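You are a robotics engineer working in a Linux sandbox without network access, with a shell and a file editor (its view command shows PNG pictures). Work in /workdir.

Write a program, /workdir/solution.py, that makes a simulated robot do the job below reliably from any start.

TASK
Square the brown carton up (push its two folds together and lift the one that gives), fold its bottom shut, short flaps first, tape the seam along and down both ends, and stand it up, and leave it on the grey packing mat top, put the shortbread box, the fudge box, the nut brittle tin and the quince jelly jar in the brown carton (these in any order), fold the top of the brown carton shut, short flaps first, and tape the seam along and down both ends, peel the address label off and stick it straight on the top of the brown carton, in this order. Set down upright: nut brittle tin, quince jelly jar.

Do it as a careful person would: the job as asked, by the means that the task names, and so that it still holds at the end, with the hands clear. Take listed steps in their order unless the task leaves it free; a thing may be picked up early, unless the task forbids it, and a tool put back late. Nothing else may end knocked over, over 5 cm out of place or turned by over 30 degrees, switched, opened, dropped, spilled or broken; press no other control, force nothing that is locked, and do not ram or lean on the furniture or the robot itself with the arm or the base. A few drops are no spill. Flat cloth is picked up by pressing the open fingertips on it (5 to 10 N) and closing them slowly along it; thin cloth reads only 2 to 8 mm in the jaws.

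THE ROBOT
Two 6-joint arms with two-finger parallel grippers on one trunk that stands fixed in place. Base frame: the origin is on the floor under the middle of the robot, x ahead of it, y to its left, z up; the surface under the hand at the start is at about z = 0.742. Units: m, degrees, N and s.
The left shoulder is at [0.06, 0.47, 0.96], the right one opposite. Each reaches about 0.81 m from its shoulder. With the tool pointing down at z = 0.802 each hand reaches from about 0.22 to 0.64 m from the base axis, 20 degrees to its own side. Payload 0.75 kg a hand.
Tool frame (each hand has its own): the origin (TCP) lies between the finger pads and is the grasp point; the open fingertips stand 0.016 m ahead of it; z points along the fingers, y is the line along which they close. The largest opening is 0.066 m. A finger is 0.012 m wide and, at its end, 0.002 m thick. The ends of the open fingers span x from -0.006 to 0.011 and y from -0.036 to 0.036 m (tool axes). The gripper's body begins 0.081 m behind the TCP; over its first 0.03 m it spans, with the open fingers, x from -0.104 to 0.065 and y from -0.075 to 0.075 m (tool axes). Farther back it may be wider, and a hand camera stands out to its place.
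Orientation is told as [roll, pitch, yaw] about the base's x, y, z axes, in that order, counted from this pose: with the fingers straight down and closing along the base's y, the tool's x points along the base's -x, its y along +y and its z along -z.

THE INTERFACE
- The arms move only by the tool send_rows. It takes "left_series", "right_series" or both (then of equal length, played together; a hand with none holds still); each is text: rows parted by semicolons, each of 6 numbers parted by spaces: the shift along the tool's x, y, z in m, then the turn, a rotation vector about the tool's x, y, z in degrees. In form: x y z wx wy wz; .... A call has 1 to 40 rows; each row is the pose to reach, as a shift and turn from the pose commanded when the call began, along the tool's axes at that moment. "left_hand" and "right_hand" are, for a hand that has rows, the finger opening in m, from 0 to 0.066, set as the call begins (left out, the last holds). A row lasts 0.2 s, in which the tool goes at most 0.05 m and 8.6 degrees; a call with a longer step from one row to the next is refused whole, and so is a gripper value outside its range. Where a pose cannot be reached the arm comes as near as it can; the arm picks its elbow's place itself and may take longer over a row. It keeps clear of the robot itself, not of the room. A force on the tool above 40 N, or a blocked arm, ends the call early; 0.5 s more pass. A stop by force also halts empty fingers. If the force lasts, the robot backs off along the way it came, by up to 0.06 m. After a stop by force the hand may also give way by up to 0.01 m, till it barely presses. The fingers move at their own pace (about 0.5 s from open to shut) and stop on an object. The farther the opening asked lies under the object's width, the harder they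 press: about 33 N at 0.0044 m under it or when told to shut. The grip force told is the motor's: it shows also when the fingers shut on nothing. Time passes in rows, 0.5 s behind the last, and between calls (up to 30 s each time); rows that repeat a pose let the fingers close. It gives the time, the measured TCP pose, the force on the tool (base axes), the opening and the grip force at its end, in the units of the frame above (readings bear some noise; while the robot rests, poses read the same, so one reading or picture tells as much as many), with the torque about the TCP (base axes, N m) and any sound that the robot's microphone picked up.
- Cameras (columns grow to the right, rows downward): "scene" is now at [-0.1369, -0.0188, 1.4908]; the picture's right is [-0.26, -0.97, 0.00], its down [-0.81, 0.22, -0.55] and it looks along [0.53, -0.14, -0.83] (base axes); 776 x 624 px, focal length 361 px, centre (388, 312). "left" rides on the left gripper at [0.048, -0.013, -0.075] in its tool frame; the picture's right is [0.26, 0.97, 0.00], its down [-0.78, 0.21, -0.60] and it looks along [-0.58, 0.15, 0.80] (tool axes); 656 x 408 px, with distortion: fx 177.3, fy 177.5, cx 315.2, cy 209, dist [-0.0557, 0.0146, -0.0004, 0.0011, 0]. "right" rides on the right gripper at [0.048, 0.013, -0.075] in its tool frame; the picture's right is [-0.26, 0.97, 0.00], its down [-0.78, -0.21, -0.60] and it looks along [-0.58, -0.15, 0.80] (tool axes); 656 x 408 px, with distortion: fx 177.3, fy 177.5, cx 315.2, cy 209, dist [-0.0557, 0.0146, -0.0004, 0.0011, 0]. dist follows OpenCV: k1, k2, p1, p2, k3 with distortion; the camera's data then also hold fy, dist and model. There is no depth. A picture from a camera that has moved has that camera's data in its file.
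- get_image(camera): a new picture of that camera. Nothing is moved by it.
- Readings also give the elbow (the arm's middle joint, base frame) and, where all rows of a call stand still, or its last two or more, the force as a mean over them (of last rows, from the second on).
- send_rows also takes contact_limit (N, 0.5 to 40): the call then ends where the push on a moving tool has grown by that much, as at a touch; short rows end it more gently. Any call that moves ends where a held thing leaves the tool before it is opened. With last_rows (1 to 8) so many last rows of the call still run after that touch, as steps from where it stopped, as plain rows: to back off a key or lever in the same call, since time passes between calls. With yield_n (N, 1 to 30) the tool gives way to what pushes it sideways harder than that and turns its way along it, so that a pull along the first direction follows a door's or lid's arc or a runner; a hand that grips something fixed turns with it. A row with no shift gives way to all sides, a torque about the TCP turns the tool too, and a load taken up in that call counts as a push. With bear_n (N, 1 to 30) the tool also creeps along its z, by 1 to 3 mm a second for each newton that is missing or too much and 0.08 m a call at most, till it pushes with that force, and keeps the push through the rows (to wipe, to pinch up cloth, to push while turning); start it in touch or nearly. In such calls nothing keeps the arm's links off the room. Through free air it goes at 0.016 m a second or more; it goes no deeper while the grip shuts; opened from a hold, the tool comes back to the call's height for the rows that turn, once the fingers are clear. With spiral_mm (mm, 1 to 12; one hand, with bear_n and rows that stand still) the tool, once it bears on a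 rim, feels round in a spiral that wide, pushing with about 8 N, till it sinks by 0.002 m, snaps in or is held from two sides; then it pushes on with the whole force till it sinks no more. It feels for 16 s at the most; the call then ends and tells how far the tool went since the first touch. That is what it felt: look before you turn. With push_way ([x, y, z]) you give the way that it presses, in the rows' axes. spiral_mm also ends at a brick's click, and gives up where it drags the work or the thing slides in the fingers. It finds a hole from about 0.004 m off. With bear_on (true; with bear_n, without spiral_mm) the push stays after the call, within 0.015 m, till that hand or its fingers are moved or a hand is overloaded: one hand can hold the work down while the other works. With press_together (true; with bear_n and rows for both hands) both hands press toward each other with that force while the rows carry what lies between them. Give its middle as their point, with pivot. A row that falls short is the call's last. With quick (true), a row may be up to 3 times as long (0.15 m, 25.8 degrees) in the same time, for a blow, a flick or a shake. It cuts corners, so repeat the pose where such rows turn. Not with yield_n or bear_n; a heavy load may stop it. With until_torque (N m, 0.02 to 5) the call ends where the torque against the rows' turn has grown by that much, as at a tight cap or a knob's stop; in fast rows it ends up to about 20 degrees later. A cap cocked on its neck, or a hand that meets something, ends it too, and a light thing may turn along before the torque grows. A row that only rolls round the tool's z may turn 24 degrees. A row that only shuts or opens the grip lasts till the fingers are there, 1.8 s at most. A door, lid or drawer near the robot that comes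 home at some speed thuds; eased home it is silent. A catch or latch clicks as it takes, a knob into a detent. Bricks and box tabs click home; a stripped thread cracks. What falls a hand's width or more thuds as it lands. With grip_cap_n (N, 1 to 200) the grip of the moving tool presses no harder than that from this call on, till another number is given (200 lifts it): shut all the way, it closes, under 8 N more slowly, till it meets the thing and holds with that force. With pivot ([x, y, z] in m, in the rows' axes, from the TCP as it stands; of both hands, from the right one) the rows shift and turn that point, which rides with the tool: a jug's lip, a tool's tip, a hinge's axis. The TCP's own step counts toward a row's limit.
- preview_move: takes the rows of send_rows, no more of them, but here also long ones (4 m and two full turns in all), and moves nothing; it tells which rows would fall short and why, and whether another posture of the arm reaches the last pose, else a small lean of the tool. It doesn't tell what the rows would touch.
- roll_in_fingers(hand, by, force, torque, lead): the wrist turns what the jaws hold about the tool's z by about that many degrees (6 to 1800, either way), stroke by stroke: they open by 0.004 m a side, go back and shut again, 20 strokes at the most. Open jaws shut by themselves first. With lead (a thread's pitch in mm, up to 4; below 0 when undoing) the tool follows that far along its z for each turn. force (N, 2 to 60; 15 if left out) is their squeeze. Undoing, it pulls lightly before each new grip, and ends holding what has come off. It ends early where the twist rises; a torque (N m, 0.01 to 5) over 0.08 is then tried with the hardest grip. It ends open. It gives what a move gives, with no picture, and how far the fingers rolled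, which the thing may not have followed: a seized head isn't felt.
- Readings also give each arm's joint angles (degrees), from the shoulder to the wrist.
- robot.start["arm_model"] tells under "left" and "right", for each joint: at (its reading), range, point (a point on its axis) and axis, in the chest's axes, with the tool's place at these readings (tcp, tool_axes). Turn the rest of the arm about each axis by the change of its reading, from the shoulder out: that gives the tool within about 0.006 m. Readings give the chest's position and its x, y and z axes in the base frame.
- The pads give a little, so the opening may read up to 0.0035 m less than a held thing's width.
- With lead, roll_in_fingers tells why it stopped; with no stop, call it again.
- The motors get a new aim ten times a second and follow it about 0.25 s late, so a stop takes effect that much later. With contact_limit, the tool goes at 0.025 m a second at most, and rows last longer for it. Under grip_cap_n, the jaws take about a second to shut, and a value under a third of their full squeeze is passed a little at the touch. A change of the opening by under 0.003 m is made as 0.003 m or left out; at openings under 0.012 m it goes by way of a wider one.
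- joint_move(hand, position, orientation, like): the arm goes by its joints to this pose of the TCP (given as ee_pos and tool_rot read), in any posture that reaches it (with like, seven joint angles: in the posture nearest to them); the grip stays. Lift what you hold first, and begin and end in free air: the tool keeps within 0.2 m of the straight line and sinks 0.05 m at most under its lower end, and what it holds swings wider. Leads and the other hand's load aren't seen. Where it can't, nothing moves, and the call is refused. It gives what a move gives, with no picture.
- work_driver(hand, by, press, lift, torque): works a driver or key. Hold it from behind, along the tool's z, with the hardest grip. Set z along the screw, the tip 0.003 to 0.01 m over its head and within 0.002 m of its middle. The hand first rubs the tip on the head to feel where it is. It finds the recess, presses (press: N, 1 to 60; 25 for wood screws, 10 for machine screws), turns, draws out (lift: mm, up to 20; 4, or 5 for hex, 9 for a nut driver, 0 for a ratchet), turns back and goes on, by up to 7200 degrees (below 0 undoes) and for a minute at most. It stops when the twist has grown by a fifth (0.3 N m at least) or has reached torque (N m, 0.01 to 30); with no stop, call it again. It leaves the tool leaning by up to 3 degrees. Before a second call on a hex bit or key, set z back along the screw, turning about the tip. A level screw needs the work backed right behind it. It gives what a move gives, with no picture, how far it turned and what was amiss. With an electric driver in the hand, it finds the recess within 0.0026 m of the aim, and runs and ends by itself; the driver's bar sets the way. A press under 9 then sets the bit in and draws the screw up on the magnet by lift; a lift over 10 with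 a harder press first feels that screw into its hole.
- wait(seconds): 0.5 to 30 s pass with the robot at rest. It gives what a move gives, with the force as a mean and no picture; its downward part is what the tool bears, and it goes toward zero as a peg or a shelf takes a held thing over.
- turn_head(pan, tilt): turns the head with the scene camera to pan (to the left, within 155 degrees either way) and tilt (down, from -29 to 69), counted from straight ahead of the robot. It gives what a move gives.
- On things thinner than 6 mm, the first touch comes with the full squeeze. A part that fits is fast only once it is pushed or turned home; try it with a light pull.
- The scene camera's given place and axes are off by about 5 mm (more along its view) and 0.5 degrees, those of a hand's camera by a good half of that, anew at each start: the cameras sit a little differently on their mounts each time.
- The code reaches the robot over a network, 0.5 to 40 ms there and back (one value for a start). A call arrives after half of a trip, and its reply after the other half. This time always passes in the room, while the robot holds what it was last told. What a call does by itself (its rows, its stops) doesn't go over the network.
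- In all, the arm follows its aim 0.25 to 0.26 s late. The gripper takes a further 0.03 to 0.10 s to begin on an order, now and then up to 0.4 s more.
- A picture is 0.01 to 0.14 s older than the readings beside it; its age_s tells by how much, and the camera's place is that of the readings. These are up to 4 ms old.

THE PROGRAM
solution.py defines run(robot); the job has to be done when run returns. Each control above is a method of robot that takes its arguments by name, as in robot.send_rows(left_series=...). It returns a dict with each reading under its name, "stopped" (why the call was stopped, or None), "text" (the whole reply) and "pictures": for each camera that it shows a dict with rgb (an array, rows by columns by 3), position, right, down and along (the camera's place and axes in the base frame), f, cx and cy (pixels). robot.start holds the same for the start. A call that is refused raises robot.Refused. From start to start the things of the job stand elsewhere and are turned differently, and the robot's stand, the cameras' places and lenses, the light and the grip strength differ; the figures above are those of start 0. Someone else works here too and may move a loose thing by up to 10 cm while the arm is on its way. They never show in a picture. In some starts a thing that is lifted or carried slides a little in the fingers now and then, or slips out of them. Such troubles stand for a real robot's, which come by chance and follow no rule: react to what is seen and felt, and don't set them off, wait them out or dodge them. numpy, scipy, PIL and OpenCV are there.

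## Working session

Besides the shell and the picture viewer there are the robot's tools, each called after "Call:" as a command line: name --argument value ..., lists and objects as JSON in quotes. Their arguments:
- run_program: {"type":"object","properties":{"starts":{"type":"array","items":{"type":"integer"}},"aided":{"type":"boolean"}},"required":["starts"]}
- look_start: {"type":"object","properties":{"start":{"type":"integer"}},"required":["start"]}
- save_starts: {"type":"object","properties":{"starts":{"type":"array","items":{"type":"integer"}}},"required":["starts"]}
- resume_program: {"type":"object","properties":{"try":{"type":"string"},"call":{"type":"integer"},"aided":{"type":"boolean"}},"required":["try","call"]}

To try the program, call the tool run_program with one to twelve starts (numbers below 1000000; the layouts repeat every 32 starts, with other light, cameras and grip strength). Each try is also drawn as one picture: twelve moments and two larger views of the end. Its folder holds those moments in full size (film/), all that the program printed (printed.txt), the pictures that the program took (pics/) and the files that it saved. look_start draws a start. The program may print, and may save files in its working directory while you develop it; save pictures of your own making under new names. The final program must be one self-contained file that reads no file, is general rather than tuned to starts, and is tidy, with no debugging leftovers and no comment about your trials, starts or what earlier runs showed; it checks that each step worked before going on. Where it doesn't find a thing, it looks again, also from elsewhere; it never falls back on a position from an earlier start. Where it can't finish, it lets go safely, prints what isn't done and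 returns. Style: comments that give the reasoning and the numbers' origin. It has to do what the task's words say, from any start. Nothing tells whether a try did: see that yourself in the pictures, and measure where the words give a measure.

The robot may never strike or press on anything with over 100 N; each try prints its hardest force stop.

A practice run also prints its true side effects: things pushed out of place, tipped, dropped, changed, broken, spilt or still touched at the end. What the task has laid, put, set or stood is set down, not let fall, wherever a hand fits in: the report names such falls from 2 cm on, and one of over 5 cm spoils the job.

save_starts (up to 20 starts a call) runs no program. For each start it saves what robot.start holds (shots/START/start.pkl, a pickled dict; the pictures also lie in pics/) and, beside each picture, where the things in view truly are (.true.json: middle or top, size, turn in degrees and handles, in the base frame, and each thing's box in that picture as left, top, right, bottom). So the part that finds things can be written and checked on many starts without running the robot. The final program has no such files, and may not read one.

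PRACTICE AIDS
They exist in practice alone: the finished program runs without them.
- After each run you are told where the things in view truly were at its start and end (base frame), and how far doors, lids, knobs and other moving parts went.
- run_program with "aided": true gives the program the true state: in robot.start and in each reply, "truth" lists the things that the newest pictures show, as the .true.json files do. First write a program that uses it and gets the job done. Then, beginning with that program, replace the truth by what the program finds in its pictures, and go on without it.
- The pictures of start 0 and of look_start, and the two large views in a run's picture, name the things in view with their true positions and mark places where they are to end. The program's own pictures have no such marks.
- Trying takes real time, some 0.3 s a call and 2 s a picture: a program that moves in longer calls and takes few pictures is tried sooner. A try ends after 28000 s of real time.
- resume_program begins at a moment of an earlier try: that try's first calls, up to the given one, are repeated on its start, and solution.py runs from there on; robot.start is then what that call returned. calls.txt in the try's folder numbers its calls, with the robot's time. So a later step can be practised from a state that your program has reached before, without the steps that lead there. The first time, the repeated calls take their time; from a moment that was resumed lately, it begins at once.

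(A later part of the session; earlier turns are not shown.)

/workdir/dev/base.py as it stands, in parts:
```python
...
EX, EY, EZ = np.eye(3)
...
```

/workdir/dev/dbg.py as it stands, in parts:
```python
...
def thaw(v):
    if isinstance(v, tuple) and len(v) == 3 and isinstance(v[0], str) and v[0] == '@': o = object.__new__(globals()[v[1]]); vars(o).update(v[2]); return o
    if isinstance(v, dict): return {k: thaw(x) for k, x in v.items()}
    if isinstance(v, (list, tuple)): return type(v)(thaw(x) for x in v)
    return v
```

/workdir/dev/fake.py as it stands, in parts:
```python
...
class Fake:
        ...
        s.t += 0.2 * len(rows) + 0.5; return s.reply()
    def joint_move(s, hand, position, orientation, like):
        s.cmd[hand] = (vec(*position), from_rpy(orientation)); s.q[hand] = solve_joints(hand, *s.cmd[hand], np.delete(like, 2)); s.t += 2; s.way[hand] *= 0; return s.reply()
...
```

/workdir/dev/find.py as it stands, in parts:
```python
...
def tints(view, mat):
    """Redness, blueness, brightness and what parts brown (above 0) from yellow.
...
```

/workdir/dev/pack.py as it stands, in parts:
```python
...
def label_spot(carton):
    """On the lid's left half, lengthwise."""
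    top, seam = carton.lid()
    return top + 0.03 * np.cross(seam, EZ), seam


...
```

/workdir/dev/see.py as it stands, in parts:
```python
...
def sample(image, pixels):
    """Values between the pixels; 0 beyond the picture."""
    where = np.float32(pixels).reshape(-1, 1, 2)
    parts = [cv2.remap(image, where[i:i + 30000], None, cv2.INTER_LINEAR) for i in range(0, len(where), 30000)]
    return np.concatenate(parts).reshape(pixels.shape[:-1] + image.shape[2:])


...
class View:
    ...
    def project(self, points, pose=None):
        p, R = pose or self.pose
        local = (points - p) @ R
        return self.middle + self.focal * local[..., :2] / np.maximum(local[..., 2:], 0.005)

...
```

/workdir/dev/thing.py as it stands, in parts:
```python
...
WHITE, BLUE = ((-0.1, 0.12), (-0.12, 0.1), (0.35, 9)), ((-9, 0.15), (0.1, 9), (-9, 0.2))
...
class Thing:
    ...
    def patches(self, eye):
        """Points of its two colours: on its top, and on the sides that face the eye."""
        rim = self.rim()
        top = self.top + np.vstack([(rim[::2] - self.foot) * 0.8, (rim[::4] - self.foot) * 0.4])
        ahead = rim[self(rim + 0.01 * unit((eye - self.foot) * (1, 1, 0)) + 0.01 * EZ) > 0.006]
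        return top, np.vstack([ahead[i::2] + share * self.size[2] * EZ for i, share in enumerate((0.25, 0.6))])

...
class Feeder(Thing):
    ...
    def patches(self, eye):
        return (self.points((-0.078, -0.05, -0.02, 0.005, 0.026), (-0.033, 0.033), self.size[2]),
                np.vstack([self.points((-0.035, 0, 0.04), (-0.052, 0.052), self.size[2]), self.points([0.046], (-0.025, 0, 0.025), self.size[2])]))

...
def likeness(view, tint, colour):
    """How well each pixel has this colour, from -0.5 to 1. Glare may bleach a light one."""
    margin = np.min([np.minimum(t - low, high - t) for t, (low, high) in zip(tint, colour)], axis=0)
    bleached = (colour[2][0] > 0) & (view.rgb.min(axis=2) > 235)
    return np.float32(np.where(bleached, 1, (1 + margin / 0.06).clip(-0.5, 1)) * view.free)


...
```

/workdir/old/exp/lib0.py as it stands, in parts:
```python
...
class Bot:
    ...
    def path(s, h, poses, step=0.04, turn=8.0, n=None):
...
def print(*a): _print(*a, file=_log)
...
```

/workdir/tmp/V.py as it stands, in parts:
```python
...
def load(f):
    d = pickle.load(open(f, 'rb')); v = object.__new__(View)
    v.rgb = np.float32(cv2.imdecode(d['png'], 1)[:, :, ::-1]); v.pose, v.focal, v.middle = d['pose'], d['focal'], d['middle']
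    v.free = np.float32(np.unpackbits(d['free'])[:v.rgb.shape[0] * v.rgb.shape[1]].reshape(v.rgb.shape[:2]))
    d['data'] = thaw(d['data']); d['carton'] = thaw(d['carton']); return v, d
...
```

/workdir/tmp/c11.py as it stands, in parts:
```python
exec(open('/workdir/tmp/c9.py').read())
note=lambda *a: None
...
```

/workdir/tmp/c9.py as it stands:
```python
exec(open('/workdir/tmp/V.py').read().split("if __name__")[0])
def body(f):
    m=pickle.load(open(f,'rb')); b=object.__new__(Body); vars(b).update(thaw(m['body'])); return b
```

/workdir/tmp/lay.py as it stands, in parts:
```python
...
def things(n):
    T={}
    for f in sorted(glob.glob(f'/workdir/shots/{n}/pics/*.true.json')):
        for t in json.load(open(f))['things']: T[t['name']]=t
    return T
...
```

```bash
cd /workdir && grep -h ' white ' runs/07[5-9]*/log.txt | awk '{printf "%s ", $3}'; echo; sed -e 's/    def joint_move(s, hand, position, orientation, like):/&\n        if s.n > 440 and hand == "left": raise s.Refused("no way")/' dev/fake.py > dev/fake2.py; python3 dev/fake2.py 19 | tail -5; sed -n '/MARK 11/,$p' tmp/fake/19/log.txt | cut -c1-150 | head -30; rm dev/fake2.py; ls runs/077_start10/views | tail -8; sed -n '/MARK 11/,$p' runs/077_start10/log.txt | cut -c1-170 | tail -22
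```

```text
-0.41694173 
fake 19 ok: calls 518 time 914
=== MARK 11 stick the label on call 466 t 832 real 13
l peeling room 10 [30, -20, 12, 1] [17 35 109 140 49 -63] 
PLACE room 10 nr 0 c[450 -140 794] yaw144 zt0 sk95 f[90 90 90 90 90 90 90 90]
l peeling room 10 [30, -20, 12, 1] [17 35 109 140 49 -63] 
refused left [ 18. -31. 115.  -1.  86.   3.] [ 17.  35. 109. 140.  49. -63.] no way
refused left [ 18. -31. 115.  -1.  86.   3.] [ 17.  -8. 109.  70.  67. -30.] no way
refused left [ 18. -31. 115.  -1.  86.   3.] [ 17. -23. 104.  70.  67. -30.] no way
r dab_the_label room 27 [0, 25, 0] [33 24 79 11 54 -25] 
l lay_the_label room 13 [22] [56 36 89 -2 -22 97] 
r dab_the_label room 27 [0, 25, 0] [33 24 79 11 54 -25] 
refused left [21. 35. 78. 74. 26. 14.] [ 56.  36.  89.  -2. -22.  97.] no way
refused left [21. 35. 78. 74. 26. 14.] [38. 26. 80. 36.  2. 56.] no way
refused left [21. 35. 78. 74. 26. 14.] [38. 11. 75. 36.  2. 56.] no way
refused left [ 55.  23. 103.  -8. -15. 105.] [ 18. -31. 115.  -1.  86.   3.] no way
refused left [ 55.  23. 103.  -8. -15. 105.] [ 37. -14. 106.  -4.  35.  54.] no way
refused left [ 55.  23. 103.  -8. -15. 105.] [ 37. -29. 101.  -4.  35.  54.] no way
=== MARK 12 tidy up call 508 t 903 real 14
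=== MARK 13  call 518 t 914 real 14
0716_recheck_lab.pkl
0724_peeled_left.pkl
0725_peeled_scene.pkl
0728_carton.pkl
0754_carton.pkl
0756_labelled_scene.pkl
0758_thing_tap.pkl
0761_recheck_tap.pkl
r steer_the_carton room 18 [50, 0] [7 29 82 50 82 -111] 
#705 SEE c[436 -116 794] yaw148 zt0 sk92 f[92 90 94 90 93 88 90 89] shown 0.28 err[0 0 0 0 -0] f[1 0 3 0]
#707 steered c[414 -161 794] yaw166 zt0 sk93 f[90 90 90 90 90 90 90 90] | l e[5 1 0] F[-5 10 6] w51 r e[4 -2 1] F[-2 -4 1] w50
#712 SEE c[411 -161 794] yaw166 zt0 sk94 f[88 90 94 88 93 88 90 89] shown 0.30 err[-1 -0 0 -0 2] f[-2 0 3 -2]
--- sub 11  call 713 t 1096 real 2621
l peeling room 10 [45, 0, 12, 1] [65 40 97 76 -62 48] 
l lay_the_label room 13 [28] [77 51 55 104 -60 8] 
r dab_the_label room 27 [0, 25, 0] [32 20 85 20 58 -52] 
#716 recheck label feeder [574 42 -4] score 0.35 err[-1 0 1]
#721 astride [552 44 815] y-95 t0 | l e[0 -0 -1] F[0 1 -4] w30
#723 peeled [568 41 906] y-95 t55 | l e[-1 -2 0] F[1 -0 -3] w0
#728 SEE c[409 -160 794] yaw167 zt0 sk94 f[94 90 94 88 93 88 90 89] shown 0.28 err[-3 1 0 1 2] f[4 0 3 -2]
#731 over [426 -132 925] y-104 t34 | l e[1 -0 1] F[2 -11 -1] w0 r e[-3 -3 -9] F[-3 -2 1] w50
#732 laid [423 -130 855] y-104 t2 | l e[2 -0 7] F[-3 11 6] w0 r e[-3 -3 -8] F[-2 -1 0] w50
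#754 SEE c[410 -163 794] yaw166 zt0 sk94 f[88 87 95 68 93 88 90 89] shown 0.29 err[-2 -0 0 -1 2] f[-2 -3 5 -22]
--- sub 11  call 755 t 1160 real 2780
#755 stuck [421 -131 846] y-104 t0 |
=== MARK 12 put the tape gun back call 757 t 1161 real 2783
#758 thing tape gun [516 -588 4] score 0.89 err[-1 2 1]
#761 recheck tape gun [515 -589 4] score 0.27 err[-2 1 1]
#765 grip c[414 -163 793] yaw167 zt1 sk93 f[90 90 90 90 90 90 90 90] | r e[-1 -1 -1] F[2 -1 6] w22
=== MARK 13  call 770 t 1174 real 2808
```

```bash
cd /workdir && sed -n 1,30p tmp/V.py | cut -c1-200; cat > tmp/c12.py <<'E'
exec(open('/workdir/tmp/c9.py').read())
for f in sorted(glob.glob('runs/077*/views/*peeled_scene.pkl')+glob.glob('runs/077*/views/*labelled_scene.pkl')+glob.glob('runs/07[79]*/views/*packed_scene.pkl')):
    d=load(f); view=d['view'] if isinstance(d,dict) else d[0]
    m=pickle.load(open(f,'rb')); b=body(sorted(glob.glob(os.path.dirname(f)+'/../mark_1.pkl'))[0]); c=thaw(m['carton'])
    w=likeness(view,tints(view,b.mat),WHITE)
    middle,seam=label_spot(c)
    print(f[5:], '%.2f'%sample(w,view.project(b.things['label feeder'].patches(None)[0])).mean(), '%.2f'%sample(w,view.project(middle + np.array([s * seam + y * np.cross(seam, EZ) for s in np.linspace(-0.045, 0.045, 7) for y in (-0.03, 0.03)]))).mean())
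E
python3 tmp/c12.py
```

```text
import os, sys, glob
os.makedirs('/workdir/tmp/v', exist_ok=True); CWD = os.getcwd(); os.chdir('/workdir/tmp/v')
for _f in 'base carton see find thing dbg steps pack main'.split() + os.environ.get('EXTRA', '').split():
    exec(compile(open('/workdir/dev/%s.py' % _f).read(), _f, 'exec'))
os.chdir('/workdir')
def load(f):
    d = pickle.load(open(f, 'rb')); v = object.__new__(View)
    v.rgb = np.float32(cv2.imdecode(d['png'], 1)[:, :, ::-1]); v.pose, v.focal, v.middle = d['pose'], d['focal'], d['middle']
    v.free = np.float32(np.unpackbits(d['free'])[:v.rgb.shape[0] * v.rgb.shape[1]].reshape(v.rgb.shape[:2]))
    d['data'] = thaw(d['data']); d['carton'] = thaw(d['carton']); return v, d
def picture(v, box=None, scale=2, cartons=(), points=()):
    im = cv2.resize(np.uint8(v.rgb[:, :, ::-1]), None, fx=scale, fy=scale, interpolation=cv2.INTER_CUBIC)
    for c, col in zip(cartons, ((0, 255, 0), (255, 0, 255), (255, 255, 0))):
        for p in v.project(seen_edges(c.boards(), v.pose[0])[0]): cv2.circle(im, tuple(np.int32((p + .5) * scale).tolist()), 1, col, -1)
    for p in points: cv2.circle(im, tuple(np.int32((v.project(p) + .5) * scale).tolist()), 1, (255, 0, 0), -1)
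    return im if box is None else im[int(box[1] * scale):int(box[3] * scale), int(box[0] * scale):int(box[2] * scale)]
def sheet(ims, cols, names=None, out='/workdir/tmp/m.png'):
    h, w = max(i.shape[0] for i in ims), max(i.shape[1] for i in ims); S = np.zeros((h * -(-len(ims) // cols), w * cols, 3), np.uint8)
    for k, i in enumerate(ims):
        y, x = k // cols * h, k % cols * w; S[y:y + i.shape[0], x:x + i.shape[1]] = i
        if names: cv2.putText(S, str(names[k]), (x + 3, y + 14), 0, .5, (0, 0, 0), 3); cv2.putText(S, str(names[k]), (x + 3, y + 14), 0, .5, (255, 255, 255), 1)
    cv2.imwrite(out, S)
if __name__ == '__main__':
    fs = [f for p in sys.argv[1:] for f in sorted(glob.glob('/workdir/runs/' + p))]; ims = []
    for f in fs:
        v, d = load(f); ims.append(picture(v, (230, 130, 680, 420), 1.4) if v.rgb.shape[1] > 700 else picture(v, None, 0.96))
    sheet(ims, 2 if len(ims) > 1 else 1, [f.split('runs/')[1].replace('views/', '') for f in fs])
077_start1/views/0563_packed_scene.pkl 1.00 -0.08
077_start1/views/0738_peeled_scene.pkl -0.29 -0.50
077_start10/views/0513_packed_scene.pkl 1.00 -0.18
077_start10/views/0725_peeled_scene.pkl -0.33 -0.50
077_start10/views/0756_labelled_scene.pkl -0.48 0.91
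077_start24/views/0519_packed_scene.pkl 1.00 -0.29
077_start29/views/0585_packed_scene.pkl 0.81 -0.29
077_start29/views/0774_peeled_scene.pkl -0.41 -0.50
077_start5/views/0768_packed_scene.pkl 1.00 -0.26
077_start5/views/0968_peeled_scene.pkl -0.38 -0.50
077_start5/views/1000_labelled_scene.pkl -0.43 1.00
079_start14/views/0550_packed_scene.pkl 1.00 -0.46
079_start16/views/0712_packed_scene.pkl 1.00 -0.29
079_start19/views/0646_packed_scene.pkl 0.99 -0.34
079_start3/views/0769_packed_scene.pkl 1.00 -0.29
```

```bash
cd /workdir && ./mk && cp -r dev old/dev_081
```

```text
(no output)
```

Call:
run_program --starts '[5,8,10,11,15,21,24,2,26,16,19,14]' --aided true

```text
start 5: the program ran to its end; ended at 283 s after 149 calls; force stops 0; side effects: none; picture: runs/081_start5/film.png
truly, at the start (base frame, m): brown carton middle [0.388, -0.182, 0.743], turned -89.0 degrees; grey packing mat top top [0.41, -0.21, 0.741], turned -90.0 degrees; shortbread box middle [0.321, 0.166, 0.76], turned -1.0 degrees; brown carton inside top [0.344, -0.182, 0.82], turned -89.0 degrees; fudge box middle [0.301, 0.055, 0.758], turned 0.0 degrees; nut brittle tin middle [0.448, 0.05, 0.771], turned -94.0 degrees; quince jelly jar middle [0.452, 0.125, 0.769], turned 65.0 degrees; address label middle [0.625, 0.087, 0.815], turned -88.0 degrees; brown carton back wall middle [0.391, -0.331, 0.752], turned to 178.0 degrees (shut 90.0, open 0.0); brown carton back bottom flap middle [0.302, -0.333, 0.752], turned to 0.0 degrees (shut 90.0, open 0.0); brown carton back top flap middle [0.48, -0.33, 0.752], turned to 0.0 degrees (shut 90.0, open 0.0); brown carton left wall middle [0.387, -0.146, 0.75], turned to 2.0 degrees (shut 90.0, open 0.0); brown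 carton front bottom flap middle [0.299, -0.183, 0.743], turned to 0.0 degrees (shut 90.0, open 0.0); brown carton front top flap middle [0.477, -0.18, 0.743], turned to 0.0 degrees (shut 90.0, open 0.0); brown carton left bottom flap middle [0.303, -0.148, 0.75], turned to 0.0 degrees (shut 90.0, open 0.0); brown carton left top flap middle [0.472, -0.145, 0.75], turned to 0.0 degrees (shut 90.0, open 0.0)
truly, at the end (base frame, m): brown carton middle [0.44, -0.124, 0.743], turned -110.0 degrees; grey packing mat top top [0.41, -0.21, 0.741], turned -90.0 degrees; shortbread box middle [0.321, 0.166, 0.76], turned -1.0 degrees; brown carton inside top [0.398, -0.109, 0.82], turned -110.0 degrees; fudge box middle [0.301, 0.055, 0.758], turned 0.0 degrees; nut brittle tin middle [0.448, 0.05, 0.771], turned -94.0 degrees; quince jelly jar middle [0.452, 0.125, 0.769], turned 65.0 degrees; address label middle [0.625, 0.087, 0.815], turned -88.0 degrees; brown carton right wall middle [0.389, -0.264, 0.81], turned to 60.7 degrees (shut 90.0, open 0.0); brown carton right bottom flap middle [0.309, -0.235, 0.81], turned to -0.0 degrees (shut 90.0, open 0.0); red tape gun middle [0.449, -0.517, 0.769], turned 6.0 degrees; brown carton back wall middle [0.415, -0.193, 0.878], turned to 119.3 degrees (shut 90.0, open 0.0); brown carton right top flap middle [0.469, -0.293, 0.81], turned to -0.0 degrees (shut 90.0, open 0.0); brown carton back bottom flap middle [0.331, -0.163, 0.878], turned to 0.2 degrees (shut 90.0, open 0.0); brown carton back top flap middle [0.498, -0.224, 0.878], turned to 0.0 degrees (shut 90.0, open 0.0); yellow dot key middle [0.271, -0.805, 0.749], turned 0.0 degrees
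truly, parts that move: brown carton back wall turns from 90 (shut) to 0 (open) degrees: 178 at the start, 64.9 to 178 on the way, 119.3 at the end; brown carton back bottom flap turns from 90 (shut) to 0 (open) degrees: 0 at the start, 0 to 0.2 on the way, 0.2 at the end; brown carton back top flap turns from 90 (shut) to 0 (open) degrees: 0 at the start, 0 to 0 on the way, 0 at the end; brown carton left wall turns from 90 (shut) to 0 (open) degrees: 2 at the start, 2 to 115.1 on the way, 60.7 at the end; brown carton front bottom flap turns from 90 (shut) to 0 (open) degrees: 0 at the start, 0 to 1.1 on the way, 1.1 at the end; brown carton front top flap turns from 90 (shut) to 0 (open) degrees: 0 at the start, -0.8 to 1.1 on the way, 1.1 at the end; brown carton left bottom flap turns from 90 (shut) to 0 (open) degrees: 0 at the start, -0.4 to 0 on the way, -0.2 at the end; brown carton left top flap turns from 90 (shut) to 0 (open) degrees: 0 at the start, 0 to 0 on the way, 0 at the end
Could not square the carton up: the left hand has no way to pin the ledge.
Could not square the carton up: the left hand has no way to pin the ledge.
Could not square the carton up: the left hand has no way to pin the ledge.
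Could not square the carton up: the left hand has no way to pin the ledge.

start 8: the program ran to its end; ended at 328 s after 172 calls; force stops 0; side effects: parcel front bottom is still touched; picture: runs/081_start8/film.png
truly, at the start (base frame, m): grey packing mat top top [0.46, -0.21, 0.741], turned -90.0 degrees; shortbread box middle [0.349, 0.14, 0.76], turned -36.0 degrees; brown carton inside top [0.387, -0.183, 0.82], turned -79.0 degrees; fudge box middle [0.334, 0.03, 0.759], turned 79.0 degrees; nut brittle tin middle [0.65, -0.124, 0.771], turned 168.0 degrees; quince jelly jar middle [0.476, 0.143, 0.769], turned -102.0 degrees; address label middle [0.581, 0.102, 0.815], turned -115.0 degrees; brown carton left bottom flap middle [0.341, -0.156, 0.75], turned to 0.0 degrees (shut 90.0, open 0.0); brown carton front bottom flap middle [0.344, -0.191, 0.743], turned to 0.0 degrees (shut 90.0, open 0.0); brown carton left wall middle [0.425, -0.14, 0.75], turned to 2.0 degrees (shut 90.0, open 0.0); brown carton back bottom flap middle [0.373, -0.338, 0.752], turned to 0.0 degrees (shut 90.0, open 0.0); brown carton back wall middle [0.46, -0.321, 0.752], turned to 178.0 degrees (shut 90.0, open 0.0); brown carton left top flap middle [0.508, -0.123, 0.75], turned to 0.0 degrees (shut 90.0, open 0.0); brown carton front top flap middle [0.518, -0.157, 0.743], turned to 0.0 degrees (shut 90.0, open 0.0); brown carton back top flap middle [0.547, -0.304, 0.752], turned to 0.0 degrees (shut 90.0, open 0.0); label feeder middle [0.605, 0.091, 0.777], turned -115.0 degrees
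truly, at the end (base frame, m): brown carton middle [0.282, 0.442, 0.939], turned -12.0 degrees; grey packing mat top top [0.46, -0.21, 0.741], turned -90.0 degrees; shortbread box middle [0.349, 0.14, 0.76], turned -36.0 degrees; brown carton inside top [0.289, 0.501, 1.005], turned -12.0 degrees; fudge box middle [0.334, 0.03, 0.759], turned 79.0 degrees; nut brittle tin middle [0.434, 0.072, 0.771], turned -167.0 degrees; quince jelly jar middle [0.476, 0.143, 0.769], turned -102.0 degrees; address label middle [0.581, 0.102, 0.815], turned -115.0 degrees; brown carton front bottom flap middle [0.269, 0.415, 1.023], turned to -2.8 degrees (shut 90.0, open 0.0); brown carton right bottom flap middle [0.406, 0.462, 1.053], turned to -0.0 degrees (shut 90.0, open 0.0); brown carton left bottom flap middle [0.188, 0.51, 1.035], turned to 0.0 degrees (shut 90.0, open 0.0); brown carton back bottom flap middle [0.324, 0.553, 1.072], turned to 0.0 degrees (shut 90.0, open 0.0); brown carton right wall middle [0.418, 0.485, 0.972], turned to 79.1 degrees (shut 90.0, open 0.0); brown carton left wall middle [0.2, 0.534, 0.954], turned to 79.1 degrees (shut 90.0, open 0.0); brown carton back wall middle [0.336, 0.577, 0.987], turned to 100.9 degrees (shut 90.0, open 0.0); brown carton front top flap middle [0.294, 0.467, 0.855], turned to 0.4 degrees (shut 90.0, open 0.0)
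truly, parts that move: brown carton left bottom flap turns from 90 (shut) to 0 (open) degrees: 0 at the start, 0 to 0 on the way, 0 at the end; brown carton front bottom flap turns from 90 (shut) to 0 (open) degrees: 0 at the start, -2.8 to 0.1 on the way, -2.8 at the end; brown carton left wall turns from 90 (shut) to 0 (open) degrees: 2 at the start, 2 to 133 on the way, 79.1 at the end; brown carton back bottom flap turns from 90 (shut) to 0 (open) degrees: 0 at the start, 0 to 0 on the way, 0 at the end; brown carton back wall turns from 90 (shut) to 0 (open) degrees: 178 at the start, 47 to 178 on the way, 100.9 at the end; brown carton left top flap turns from 90 (shut) to 0 (open) degrees: 0 at the start, 0 to 0 on the way, 0 at the end; brown carton front top flap turns from 90 (shut) to 0 (open) degrees: 0 at the start, 0 to 0.4 on the way, 0.4 at the end; brown carton back top flap turns from 90 (shut) to 0 (open) degrees: 0 at the start, 0 to 0 on the way, 0 at the end
Could not square the carton up: the left hand has no way to pin the ledge.
Could not square the carton up: the left hand has no way to pin the ledge.
Could not square the carton up: the left hand has no way to pin the ledge.
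Could not square the carton up: the left hand has no way to pin the ledge.

start 10: the program ran to its end; ended at 1267 s after 779 calls; force stops 0; side effects: none; picture: runs/081_start10/film.png
truly, at the start (base frame, m): grey packing mat top top [0.41, -0.26, 0.741], turned -90.0 degrees; shortbread box middle [0.312, 0.126, 0.76], turned 4.0 degrees; brown carton inside top [0.399, -0.2, 0.82], turned -122.0 degrees; fudge box middle [0.33, 0.014, 0.758], turned -28.0 degrees; nut brittle tin middle [0.428, 0.003, 0.771], turned 180.0 degrees; quince jelly jar middle [0.428, 0.105, 0.769], turned -176.0 degrees; address label middle [0.551, 0.042, 0.815], turned -95.0 degrees; brown carton left wall middle [0.455, -0.194, 0.75], turned to 2.0 degrees (shut 90.0, open 0.0); brown carton back wall middle [0.356, -0.351, 0.752], turned to 178.0 degrees (shut 90.0, open 0.0); brown carton front bottom flap middle [0.361, -0.177, 0.743], turned to 0.0 degrees (shut 90.0, open 0.0); brown carton left bottom flap middle [0.383, -0.149, 0.75], turned to 0.0 degrees (shut 90.0, open 0.0); brown carton front top flap middle [0.511, -0.272, 0.743], turned to 0.0 degrees (shut 90.0, open 0.0); brown carton left top flap middle [0.527, -0.24, 0.75], turned to 0.0 degrees (shut 90.0, open 0.0); brown carton back bottom flap middle [0.281, -0.303, 0.752], turned to 0.0 degrees (shut 90.0, open 0.0); brown carton back top flap middle [0.431, -0.398, 0.752], turned to 0.0 degrees (shut 90.0, open 0.0); label feeder middle [0.577, 0.04, 0.777], turned -95.0 degrees
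truly, at the end (base frame, m): brown carton middle [0.4, -0.236, 0.794], turned 166.0 degrees; grey packing mat top top [0.41, -0.26, 0.741], turned -90.0 degrees; address label middle [0.421, -0.128, 0.846], turned -104.0 degrees; brown carton front top flap middle [0.409, -0.199, 0.844], turned to 90.1 degrees (shut 90.0, open 0.0); red tape gun middle [0.465, -0.597, 0.769], turned 2.0 degrees; brown carton right top flap middle [0.344, -0.141, 0.841], turned to 90.0 degrees (shut 90.0, open 0.0); brown carton right wall middle [0.307, -0.133, 0.794], turned to 87.4 degrees (shut 90.0, open 0.0); brown carton back top flap middle [0.422, -0.122, 0.844], turned to 90.3 degrees (shut 90.0, open 0.0)
truly, parts that move: brown carton left wall turns from 90 (shut) to 0 (open) degrees: 2 at the start, 2 to 130.5 on the way, 87.4 at the end; brown carton back wall turns from 90 (shut) to 0 (open) degrees: 178 at the start, 49.5 to 178 on the way, 92.6 at the end; brown carton front bottom flap turns from 90 (shut) to 0 (open) degrees: 0 at the start, -5.1 to 90.6 on the way, 90 at the end; brown carton left bottom flap turns from 90 (shut) to 0 (open) degrees: 0 at the start, 0 to 172 on the way, 89.7 at the end; brown carton front top flap turns from 90 (shut) to 0 (open) degrees: 0 at the start, -100 to 90.3 on the way, 90.1 at the end; brown carton left top flap turns from 90 (shut) to 0 (open) degrees: 0 at the start, -103.7 to 131.6 on the way, 90 at the end; brown carton back bottom flap turns from 90 (shut) to 0 (open) degrees: 0 at the start, -10.1 to 90.6 on the way, 90 at the end; brown carton back top flap turns from 90 (shut) to 0 (open) degrees: 0 at the start, -106.5 to 90.3 on the way, 90.3 at the end
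Could not pack the goods: the nut brittle tin is not where it was.
Could not shut and tape the top: the left hand has no way to hold both flaps.

start 11: the program ran to its end; ended at 1192 s after 735 calls; force stops 0; side effects: none; picture: runs/081_start11/film.png
truly, at the start (base frame, m): brown carton middle [0.344, -0.169, 0.743], turned -90.0 degrees; grey packing mat top top [0.41, -0.21, 0.741], turned -90.0 degrees; shortbread box middle [0.306, 0.15, 0.76], turned -89.0 degrees; brown carton inside top [0.3, -0.168, 0.82], turned -90.0 degrees; fudge box middle [0.296, 0.048, 0.758], turned 10.0 degrees; nut brittle tin middle [0.47, 0.077, 0.771], turned -167.0 degrees; quince jelly jar middle [0.454, 0.181, 0.769], turned -62.0 degrees; address label middle [0.604, 0.111, 0.815], turned -64.0 degrees; brown carton back wall middle [0.344, -0.318, 0.752], turned to 178.0 degrees (shut 90.0, open 0.0); brown carton left wall middle [0.345, -0.133, 0.75], turned to 2.0 degrees (shut 90.0, open 0.0); brown carton back bottom flap middle [0.255, -0.318, 0.752], turned to 0.0 degrees (shut 90.0, open 0.0); brown carton back top flap middle [0.433, -0.319, 0.752], turned to 0.0 degrees (shut 90.0, open 0.0); brown carton front bottom flap middle [0.256, -0.168, 0.743], turned to 0.0 degrees (shut 90.0, open 0.0); brown carton front top flap middle [0.433, -0.169, 0.743], turned to 0.0 degrees (shut 90.0, open 0.0); brown carton left bottom flap middle [0.26, -0.133, 0.75], turned to 0.0 degrees (shut 90.0, open 0.0); brown carton left top flap middle [0.43, -0.134, 0.75], turned to 0.0 degrees (shut 90.0, open 0.0)
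truly, at the end (base frame, m): brown carton middle [0.383, -0.204, 0.794], turned 156.0 degrees; grey packing mat top top [0.41, -0.21, 0.741], turned -90.0 degrees; address label middle [0.421, -0.105, 0.847], turned -114.0 degrees; red tape gun middle [0.455, -0.527, 0.769], turned 10.0 degrees; brown carton front top flap middle [0.398, -0.169, 0.844], turned to 90.2 degrees (shut 90.0, open 0.0); yellow dot key middle [0.272, -0.805, 0.749], turned 0.0 degrees; blue dot key middle [0.33, -0.805, 0.749], turned 0.0 degrees; pink dot key middle [0.375, -0.805, 0.749], turned 0.0 degrees; brown carton left top flap middle [0.48, -0.163, 0.841], turned to 89.9 degrees (shut 90.0, open 0.0)
truly, parts that move: brown carton back wall turns from 90 (shut) to 0 (open) degrees: 178 at the start, 45 to 178 on the way, 91.3 at the end; brown carton left wall turns from 90 (shut) to 0 (open) degrees: 2 at the start, 2 to 135 on the way, 88.7 at the end; brown carton back bottom flap turns from 90 (shut) to 0 (open) degrees: 0 at the start, -11 to 90.8 on the way, 90 at the end; brown carton back top flap turns from 90 (shut) to 0 (open) degrees: 0 at the start, -97.9 to 90.3 on the way, 90.2 at the end; brown carton front bottom flap turns from 90 (shut) to 0 (open) degrees: 0 at the start, -2.1 to 90.8 on the way, 90 at the end; brown carton front top flap turns from 90 (shut) to 0 (open) degrees: 0 at the start, -100 to 90.3 on the way, 90.2 at the end; brown carton left bottom flap turns from 90 (shut) to 0 (open) degrees: 0 at the start, 0 to 172 on the way, 89.7 at the end; brown carton left top flap turns from 90 (shut) to 0 (open) degrees: 0 at the start, -106.9 to 131 on the way, 89.9 at the end
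Could not shut and tape the top: the left hand has no way to hold both flaps.

start 15: the program ran to its end; ended at 440 s after 250 calls; force stops 0; side effects: none; picture: runs/081_start15/film.png
truly, at the start (base frame, m): brown carton middle [0.433, -0.204, 0.743], turned -57.0 degrees; grey packing mat top top [0.46, -0.26, 0.741], turned -90.0 degrees; shortbread box middle [0.363, 0.082, 0.76], turned -4.0 degrees; brown carton inside top [0.396, -0.228, 0.82], turned -57.0 degrees; fudge box middle [0.309, -0.008, 0.758], turned 87.0 degrees; nut brittle tin middle [0.419, 0.001, 0.771], turned -136.0 degrees; quince jelly jar middle [0.478, 0.104, 0.769], turned -84.0 degrees; address label middle [0.562, 0.033, 0.815], turned -94.0 degrees; brown carton front bottom flap middle [0.359, -0.252, 0.743], turned to 0.0 degrees (shut 90.0, open 0.0); brown carton left bottom flap middle [0.343, -0.22, 0.75], turned to 0.0 degrees (shut 90.0, open 0.0); brown carton left wall middle [0.414, -0.174, 0.75], turned to 2.0 degrees (shut 90.0, open 0.0); brown carton back bottom flap middle [0.44, -0.378, 0.752], turned to 0.0 degrees (shut 90.0, open 0.0); brown carton back wall middle [0.515, -0.329, 0.752], turned to 178.0 degrees (shut 90.0, open 0.0); brown carton left top flap middle [0.486, -0.128, 0.75], turned to 0.0 degrees (shut 90.0, open 0.0); brown carton front top flap middle [0.508, -0.155, 0.743], turned to 0.0 degrees (shut 90.0, open 0.0); brown carton back top flap middle [0.589, -0.281, 0.752], turned to 0.0 degrees (shut 90.0, open 0.0)
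truly, at the end (base frame, m): brown carton middle [0.293, -0.191, 0.868], turned -78.0 degrees; grey packing mat top top [0.46, -0.26, 0.741], turned -90.0 degrees; shortbread box middle [0.363, 0.082, 0.76], turned -4.0 degrees; brown carton inside top [0.368, -0.175, 0.913], turned -78.0 degrees; fudge box middle [0.309, -0.008, 0.758], turned 87.0 degrees; nut brittle tin middle [0.419, 0.001, 0.771], turned -136.0 degrees; quince jelly jar middle [0.478, 0.104, 0.769], turned -84.0 degrees; address label middle [0.562, 0.033, 0.815], turned -94.0 degrees; brown carton right bottom flap middle [0.383, -0.247, 0.909], turned to 98.8 degrees (shut 90.0, open 0.0); brown carton right wall middle [0.392, -0.283, 0.868], turned to 90.4 degrees (shut 90.0, open 0.0); brown carton front bottom flap middle [0.322, -0.184, 0.942], turned to 52.0 degrees (shut 90.0, open 0.0); brown carton right top flap middle [0.391, -0.283, 0.783], turned to 0.0 degrees (shut 90.0, open 0.0); brown carton back bottom flap middle [0.413, -0.164, 0.942], turned to 52.1 degrees (shut 90.0, open 0.0); red tape gun middle [0.465, -0.586, 0.769], turned 3.0 degrees; brown carton front top flap middle [0.293, -0.191, 0.779], turned to -0.2 degrees (shut 90.0, open 0.0); brown carton back wall middle [0.443, -0.157, 0.868], turned to 89.6 degrees (shut 90.0, open 0.0)
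truly, parts that move: brown carton front bottom flap turns from 90 (shut) to 0 (open) degrees: 0 at the start, -8.1 to 90.6 on the way, 52 at the end; brown carton left bottom flap turns from 90 (shut) to 0 (open) degrees: 0 at the start, 0 to 172 on the way, 99.4 at the end; brown carton left wall turns from 90 (shut) to 0 (open) degrees: 2 at the start, 2 to 127.6 on the way, 90.4 at the end; brown carton back bottom flap turns from 90 (shut) to 0 (open) degrees: 0 at the start, -10.7 to 90.5 on the way, 52.1 at the end; brown carton back wall turns from 90 (shut) to 0 (open) degrees: 178 at the start, 52.4 to 178 on the way, 89.6 at the end; brown carton left top flap turns from 90 (shut) to 0 (open) degrees: 0 at the start, 0 to 0 on the way, 0 at the end; brown carton front top flap turns from 90 (shut) to 0 (open) degrees: 0 at the start, -0.2 to 1.3 on the way, -0.2 at the end; brown carton back top flap turns from 90 (shut) to 0 (open) degrees: 0 at the start, -2.7 to 4.4 on the way, 1 at the end
Could not shut and tape the bottom: a long flap is not held down.
Could not shut and tape the bottom: there is no place from which to go on with the carton.
Could not shut and tape the bottom: there is no place from which to go on with the carton.
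Could not shut and tape the bottom: there is no place from which to go on with the carton.

start 21: the program ran to its end; ended at 1080 s after 690 calls; force stops 0; side effects: none; picture: runs/081_start21/film.png
truly, at the start (base frame, m): brown carton middle [0.397, -0.175, 0.743], turned -84.0 degrees; grey packing mat top top [0.46, -0.21, 0.741], turned -90.0 degrees; shortbread box middle [0.355, 0.154, 0.76], turned -49.0 degrees; brown carton inside top [0.352, -0.18, 0.82], turned -84.0 degrees; fudge box middle [0.321, 0.043, 0.758], turned 24.0 degrees; nut brittle tin middle [0.506, 0.062, 0.771], turned 17.0 degrees; quince jelly jar middle [0.464, 0.151, 0.769], turned 172.0 degrees; address label middle [0.635, 0.091, 0.815], turned -122.0 degrees; brown carton left bottom flap middle [0.308, -0.149, 0.75], turned to 0.0 degrees (shut 90.0, open 0.0); brown carton front bottom flap middle [0.308, -0.184, 0.743], turned to 0.0 degrees (shut 90.0, open 0.0); brown carton left wall middle [0.393, -0.14, 0.75], turned to 2.0 degrees (shut 90.0, open 0.0); brown carton back bottom flap middle [0.323, -0.333, 0.752], turned to 0.0 degrees (shut 90.0, open 0.0); brown carton left top flap middle [0.477, -0.132, 0.75], turned to 0.0 degrees (shut 90.0, open 0.0); brown carton back wall middle [0.412, -0.324, 0.752], turned to 178.0 degrees (shut 90.0, open 0.0); brown carton front top flap middle [0.485, -0.166, 0.743], turned to 0.0 degrees (shut 90.0, open 0.0); brown carton back top flap middle [0.5, -0.315, 0.752], turned to 0.0 degrees (shut 90.0, open 0.0)
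truly, at the end (base frame, m): brown carton middle [0.431, -0.322, 0.794], turned 166.0 degrees; grey packing mat top top [0.46, -0.21, 0.741], turned -90.0 degrees; shortbread box middle [0.505, -0.264, 0.769], turned -105.0 degrees; brown carton inside top [0.45, -0.248, 0.749], turned 166.0 degrees; fudge box middle [0.386, -0.231, 0.767], turned -104.0 degrees; nut brittle tin middle [0.439, -0.267, 0.776], turned -123.0 degrees; quince jelly jar middle [0.457, -0.207, 0.774], turned 150.0 degrees; address label middle [0.635, 0.091, 0.815], turned -122.0 degrees; brown carton left top flap middle [0.587, -0.281, 0.861], turned to -57.6 degrees (shut 90.0, open 0.0); brown carton left wall middle [0.556, -0.274, 0.794], turned to 87.4 degrees (shut 90.0, open 0.0); brown carton left bottom flap middle [0.518, -0.267, 0.747], turned to 90.0 degrees (shut 90.0, open 0.0); brown carton back top flap middle [0.471, -0.141, 0.865], turned to -57.0 degrees (shut 90.0, open 0.0); brown carton front top flap middle [0.424, -0.352, 0.867], turned to -53.0 degrees (shut 90.0, open 0.0); brown carton back wall middle [0.463, -0.172, 0.794], turned to 92.6 degrees (shut 90.0, open 0.0); carton leaflet middle [0.735, -0.261, 0.873], turned -93.0 degrees; brown carton front bottom flap middle [0.441, -0.285, 0.743], turned to 90.3 degrees (shut 90.0, open 0.0)
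truly, parts that move: brown carton left bottom flap turns from 90 (shut) to 0 (open) degrees: 0 at the start, 0 to 172 on the way, 90 at the end; brown carton front bottom flap turns from 90 (shut) to 0 (open) degrees: 0 at the start, -3.8 to 90.6 on the way, 90.3 at the end; brown carton left wall turns from 90 (shut) to 0 (open) degrees: 2 at the start, 2 to 133.8 on the way, 87.4 at the end; brown carton back bottom flap turns from 90 (shut) to 0 (open) degrees: 0 at the start, -11.5 to 90.6 on the way, 90.1 at the end; brown carton left top flap turns from 90 (shut) to 0 (open) degrees: 0 at the start, -108.5 to 0.4 on the way, -57.6 at the end; brown carton back wall turns from 90 (shut) to 0 (open) degrees: 178 at the start, 46.2 to 178 on the way, 92.6 at the end; brown carton front top flap turns from 90 (shut) to 0 (open) degrees: 0 at the start, -99 to 2.7 on the way, -53 at the end; brown carton back top flap turns from 90 (shut) to 0 (open) degrees: 0 at the start, -105.7 to 1.7 on the way, -57 at the end
Could not pack the goods: the fudge box is not where it was.
Could not pack the goods: the fudge box is not where it was.
Could not pack the goods: the right hand missed the fudge box.
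Could not fold the top's short flaps: the right hand missed the flap.
Could not fold the top's short flaps: the right hand missed the flap.
Could not fold the top's short flaps: the right hand missed the flap.
Could not fold the top's short flaps: the right hand missed the flap.

start 24: the program ran to its end; ended at 178 s after 121 calls; force stops 0; side effects: none; picture: runs/081_start24/film.png
truly, at the start (base frame, m): brown carton middle [0.442, -0.282, 0.743], turned -111.0 degrees; grey packing mat top top [0.46, -0.26, 0.741], turned -90.0 degrees; shortbread box middle [0.314, 0.116, 0.76], turned -103.0 degrees; brown carton inside top [0.401, -0.266, 0.82], turned -111.0 degrees; fudge box middle [0.34, -0.027, 0.759], turned -153.0 degrees; nut brittle tin middle [0.476, 0.032, 0.771], turned -5.0 degrees; quince jelly jar middle [0.395, 0.095, 0.769], turned -101.0 degrees; address label middle [0.591, 0.042, 0.815], turned -116.0 degrees; brown carton left wall middle [0.455, -0.249, 0.75], turned to 2.0 degrees (shut 90.0, open 0.0); brown carton back wall middle [0.389, -0.422, 0.752], turned to 178.0 degrees (shut 90.0, open 0.0); brown carton front top flap middle [0.525, -0.313, 0.743], turned to 0.0 degrees (shut 90.0, open 0.0); brown carton left top flap middle [0.534, -0.279, 0.75], turned to 0.0 degrees (shut 90.0, open 0.0); brown carton front bottom flap middle [0.359, -0.25, 0.743], turned to 0.0 degrees (shut 90.0, open 0.0); brown carton left bottom flap middle [0.375, -0.219, 0.75], turned to 0.0 degrees (shut 90.0, open 0.0); brown carton back top flap middle [0.472, -0.453, 0.752], turned to 0.0 degrees (shut 90.0, open 0.0); brown carton back bottom flap middle [0.306, -0.391, 0.752], turned to 0.0 degrees (shut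 90.0, open 0.0)
truly, at the end (base frame, m): brown carton middle [0.371, -0.065, 0.776], turned -166.0 degrees; grey packing mat top top [0.46, -0.26, 0.741], turned -90.0 degrees; shortbread box middle [0.314, 0.116, 0.76], turned -103.0 degrees; brown carton inside top [0.336, -0.022, 0.846], turned -166.0 degrees; fudge box middle [0.476, 0.139, 0.758], turned 176.0 degrees; nut brittle tin middle [0.473, 0.033, 0.771], turned -5.0 degrees; quince jelly jar middle [0.395, 0.095, 0.769], turned -101.0 degrees; address label middle [0.6, 0.086, 0.815], turned -136.0 degrees; red tape gun middle [0.503, -0.602, 0.769], turned -10.0 degrees; brown carton back top flap middle [0.249, -0.186, 0.744], turned to -0.2 degrees (shut 90.0, open 0.0)
truly, parts that move: brown carton left wall turns from 90 (shut) to 0 (open) degrees: 2 at the start, 2 to 2.5 on the way, 2 at the end; brown carton back wall turns from 90 (shut) to 0 (open) degrees: 178 at the start, 177.5 to 178 on the way, 178 at the end; brown carton front top flap turns from 90 (shut) to 0 (open) degrees: 0 at the start, -0.4 to 0.1 on the way, -0.4 at the end; brown carton left top flap turns from 90 (shut) to 0 (open) degrees: 0 at the start, 0 to 0.8 on the way, 0.8 at the end; brown carton front bottom flap turns from 90 (shut) to 0 (open) degrees: 0 at the start, -0.1 to 1.2 on the way, 1.2 at the end; brown carton left bottom flap turns from 90 (shut) to 0 (open) degrees: 0 at the start, -2.1 to 0.5 on the way, -0.8 at the end; brown carton back top flap turns from 90 (shut) to 0 (open) degrees: 0 at the start, -0.2 to 0 on the way, -0.2 at the end; brown carton back bottom flap turns from 90 (shut) to 0 (open) degrees: 0 at the start, -0.8 to 0 on the way, -0.5 at the end
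Could not square the carton up: a move keeps falling short.
Could not square the carton up: a move keeps falling short.
Could not square the carton up: stopped (left hand): the arm was blocked (hand on something outside); the commanded pose is now the measured one.
Could not square the carton up: the carton is not to be made out.

start 2: the program ran to its end; ended at 292 s after 168 calls; force stops 0; side effects: parcel right is still touched; parcel right top is still touched; picture: runs/081_start2/film.png
truly, at the start (base frame, m): grey packing mat top top [0.46, -0.16, 0.741], turned -90.0 degrees; shortbread box middle [0.354, 0.215, 0.76], turned -160.0 degrees; brown carton inside top [0.437, -0.097, 0.82], turned -112.0 degrees; fudge box middle [0.351, 0.11, 0.758], turned -158.0 degrees; nut brittle tin middle [0.451, 0.101, 0.771], turned 3.0 degrees; quince jelly jar middle [0.484, 0.214, 0.769], turned -100.0 degrees; address label middle [0.598, 0.142, 0.815], turned -112.0 degrees; brown carton back bottom flap middle [0.341, -0.22, 0.752], turned to 0.0 degrees (shut 90.0, open 0.0); brown carton front bottom flap middle [0.396, -0.081, 0.743], turned to 0.0 degrees (shut 90.0, open 0.0); brown carton back wall middle [0.424, -0.253, 0.752], turned to 178.0 degrees (shut 90.0, open 0.0); brown carton left bottom flap middle [0.413, -0.049, 0.75], turned to 0.0 degrees (shut 90.0, open 0.0); label feeder middle [0.622, 0.132, 0.777], turned -112.0 degrees; brown carton left wall middle [0.492, -0.081, 0.75], turned to 2.0 degrees (shut 90.0, open 0.0); brown carton back top flap middle [0.506, -0.285, 0.752], turned to 0.0 degrees (shut 90.0, open 0.0); brown carton front top flap middle [0.561, -0.146, 0.743], turned to 0.0 degrees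 (shut 90.0, open 0.0); brown carton left top flap middle [0.571, -0.112, 0.75], turned to 0.0 degrees (shut 90.0, open 0.0)
truly, at the end (base frame, m): brown carton middle [0.34, 0.077, 0.783], turned -178.0 degrees; grey packing mat top top [0.46, -0.16, 0.741], turned -90.0 degrees; shortbread box middle [0.354, 0.215, 0.76], turned -160.0 degrees; brown carton inside top [0.311, 0.112, 0.86], turned -178.0 degrees; fudge box middle [0.351, 0.111, 0.758], turned -158.0 degrees; nut brittle tin middle [0.451, 0.101, 0.771], turned 3.0 degrees; quince jelly jar middle [0.484, 0.214, 0.769], turned -100.0 degrees; address label middle [0.598, 0.142, 0.815], turned -112.0 degrees; brown carton back bottom flap middle [0.249, 0.145, 0.92], turned to 0.1 degrees (shut 90.0, open 0.0); brown carton left bottom flap middle [0.396, 0.155, 0.894], turned to 0.0 degrees (shut 90.0, open 0.0); brown carton front bottom flap middle [0.333, 0.165, 0.794], turned to 0.8 degrees (shut 90.0, open 0.0); brown carton right bottom flap middle [0.187, 0.148, 0.819], turned to 1.2 degrees (shut 90.0, open 0.0); brown carton back wall middle [0.256, 0.057, 0.91], turned to 104.6 degrees (shut 90.0, open 0.0); brown carton left wall middle [0.403, 0.071, 0.885], turned to 75.4 degrees (shut 90.0, open 0.0); red tape gun middle [0.51, -0.499, 0.769], turned 7.0 degrees; yellow dot key middle [0.322, -0.755, 0.749], turned 0.0 degrees
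truly, parts that move: brown carton back bottom flap turns from 90 (shut) to 0 (open) degrees: 0 at the start, 0 to 0.1 on the way, 0.1 at the end; brown carton front bottom flap turns from 90 (shut) to 0 (open) degrees: 0 at the start, -2.4 to 0.9 on the way, 0.8 at the end; brown carton back wall turns from 90 (shut) to 0 (open) degrees: 178 at the start, 47.1 to 178 on the way, 104.6 at the end; brown carton left bottom flap turns from 90 (shut) to 0 (open) degrees: 0 at the start, 0 to 0 on the way, 0 at the end; brown carton left wall turns from 90 (shut) to 0 (open) degrees: 2 at the start, 2 to 132.9 on the way, 75.4 at the end; brown carton back top flap turns from 90 (shut) to 0 (open) degrees: 0 at the start, 0 to 0 on the way, 0 at the end; brown carton front top flap turns from 90 (shut) to 0 (open) degrees: 0 at the start, 0 to 0.9 on the way, 0.9 at the end; brown carton left top flap turns from 90 (shut) to 0 (open) degrees: 0 at the start, 0 to 0 on the way, -0 at the end
Could not square the carton up: the right hand has no way to lift the fold.
Could not square the carton up: the right hand has no way to lift the fold.
Could not square the carton up: the right hand has no way to lift the fold.
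Could not square the carton up: the right hand has no way to lift the fold.

start 26: the program ran to its end; ended at 159 s after 125 calls; force stops 0; side effects: none; picture: runs/081_start26/film.png
truly, at the start (base frame, m): grey packing mat top top [0.46, -0.11, 0.741], turned -90.0 degrees; shortbread box middle [0.315, 0.218, 0.76], turned 80.0 degrees; brown carton inside top [0.415, -0.035, 0.82], turned -90.0 degrees; fudge box middle [0.446, 0.148, 0.758], turned -69.0 degrees; nut brittle tin middle [0.624, 0.066, 0.772], turned 6.0 degrees; quince jelly jar middle [0.51, 0.304, 0.769], turned 175.0 degrees; address label middle [0.58, 0.2, 0.815], turned -90.0 degrees; brown carton back bottom flap middle [0.371, -0.185, 0.752], turned to 0.0 degrees (shut 90.0, open 0.0); brown carton front bottom flap middle [0.371, -0.035, 0.743], turned to 0.0 degrees (shut 90.0, open 0.0); brown carton back wall middle [0.46, -0.185, 0.752], turned to 178.0 degrees (shut 90.0, open 0.0); brown carton left bottom flap middle [0.375, 0.0, 0.75], turned to 0.0 degrees (shut 90.0, open 0.0); brown carton left wall middle [0.46, 0.0, 0.75], turned to 2.0 degrees (shut 90.0, open 0.0); brown carton back top flap middle [0.549, -0.185, 0.752], turned to 0.0 degrees (shut 90.0, open 0.0); brown carton front top flap middle [0.549, -0.035, 0.743], turned to 0.0 degrees (shut 90.0, open 0.0); brown carton left top flap middle [0.545, 0.0, 0.75], turned to 0.0 degrees (shut 90.0, open 0.0); red tape gun middle [0.479, -0.413, 0.769], turned 5.0 degrees
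truly, at the end (base frame, m): grey packing mat top top [0.46, -0.11, 0.741], turned -90.0 degrees; shortbread box middle [0.315, 0.218, 0.76], turned 80.0 degrees; brown carton inside top [0.404, -0.042, 0.82], turned -86.0 degrees; fudge box middle [0.446, 0.148, 0.758], turned -69.0 degrees; nut brittle tin middle [0.599, 0.077, 0.766], turned 87.0 degrees; quince jelly jar middle [0.51, 0.304, 0.769], turned 175.0 degrees; address label middle [0.58, 0.2, 0.815], turned -90.0 degrees; yellow dot key middle [0.321, -0.705, 0.749], turned 0.0 degrees; red tape gun middle [0.479, -0.413, 0.769], turned 5.0 degrees; blue dot key middle [0.38, -0.705, 0.749], turned 0.0 degrees; pink dot key middle [0.425, -0.705, 0.749], turned 0.0 degrees; red dot key middle [0.487, -0.705, 0.749], turned 0.0 degrees; brown carton back bottom flap middle [0.371, -0.195, 0.752], turned to 0.0 degrees (shut 90.0, open 0.0)
truly, parts that move: brown carton back bottom flap turns from 90 (shut) to 0 (open) degrees: 0 at the start, 0 to 0 on the way, 0 at the end; brown carton front bottom flap turns from 90 (shut) to 0 (open) degrees: 0 at the start, 0 to 0 on the way, 0 at the end; brown carton back wall turns from 90 (shut) to 0 (open) degrees: 178 at the start, 178 to 178 on the way, 178 at the end; brown carton left bottom flap turns from 90 (shut) to 0 (open) degrees: 0 at the start, 0 to 0 on the way, 0 at the end; brown carton left wall turns from 90 (shut) to 0 (open) degrees: 2 at the start, 2 to 2 on the way, 2 at the end; brown carton back top flap turns from 90 (shut) to 0 (open) degrees: 0 at the start, 0 to 0 on the way, 0 at the end; brown carton front top flap turns from 90 (shut) to 0 (open) degrees: 0 at the start, 0 to 0 on the way, -0 at the end; brown carton left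 top flap turns from 90 (shut) to 0 (open) degrees: 0 at the start, 0 to 0 on the way, 0 at the end
Could not make room: the nut brittle tin is not where it was.
Could not make room: the nut brittle tin is not where it was.
Could not make room: the nut brittle tin does not go down into its place.
Could not make room: the nut brittle tin is not to be seen.

start 16: the program ran to its end; ended at 1390 s after 824 calls; force stops 1, the hardest at 40 N; side effects: none; picture: runs/081_start16/film.png
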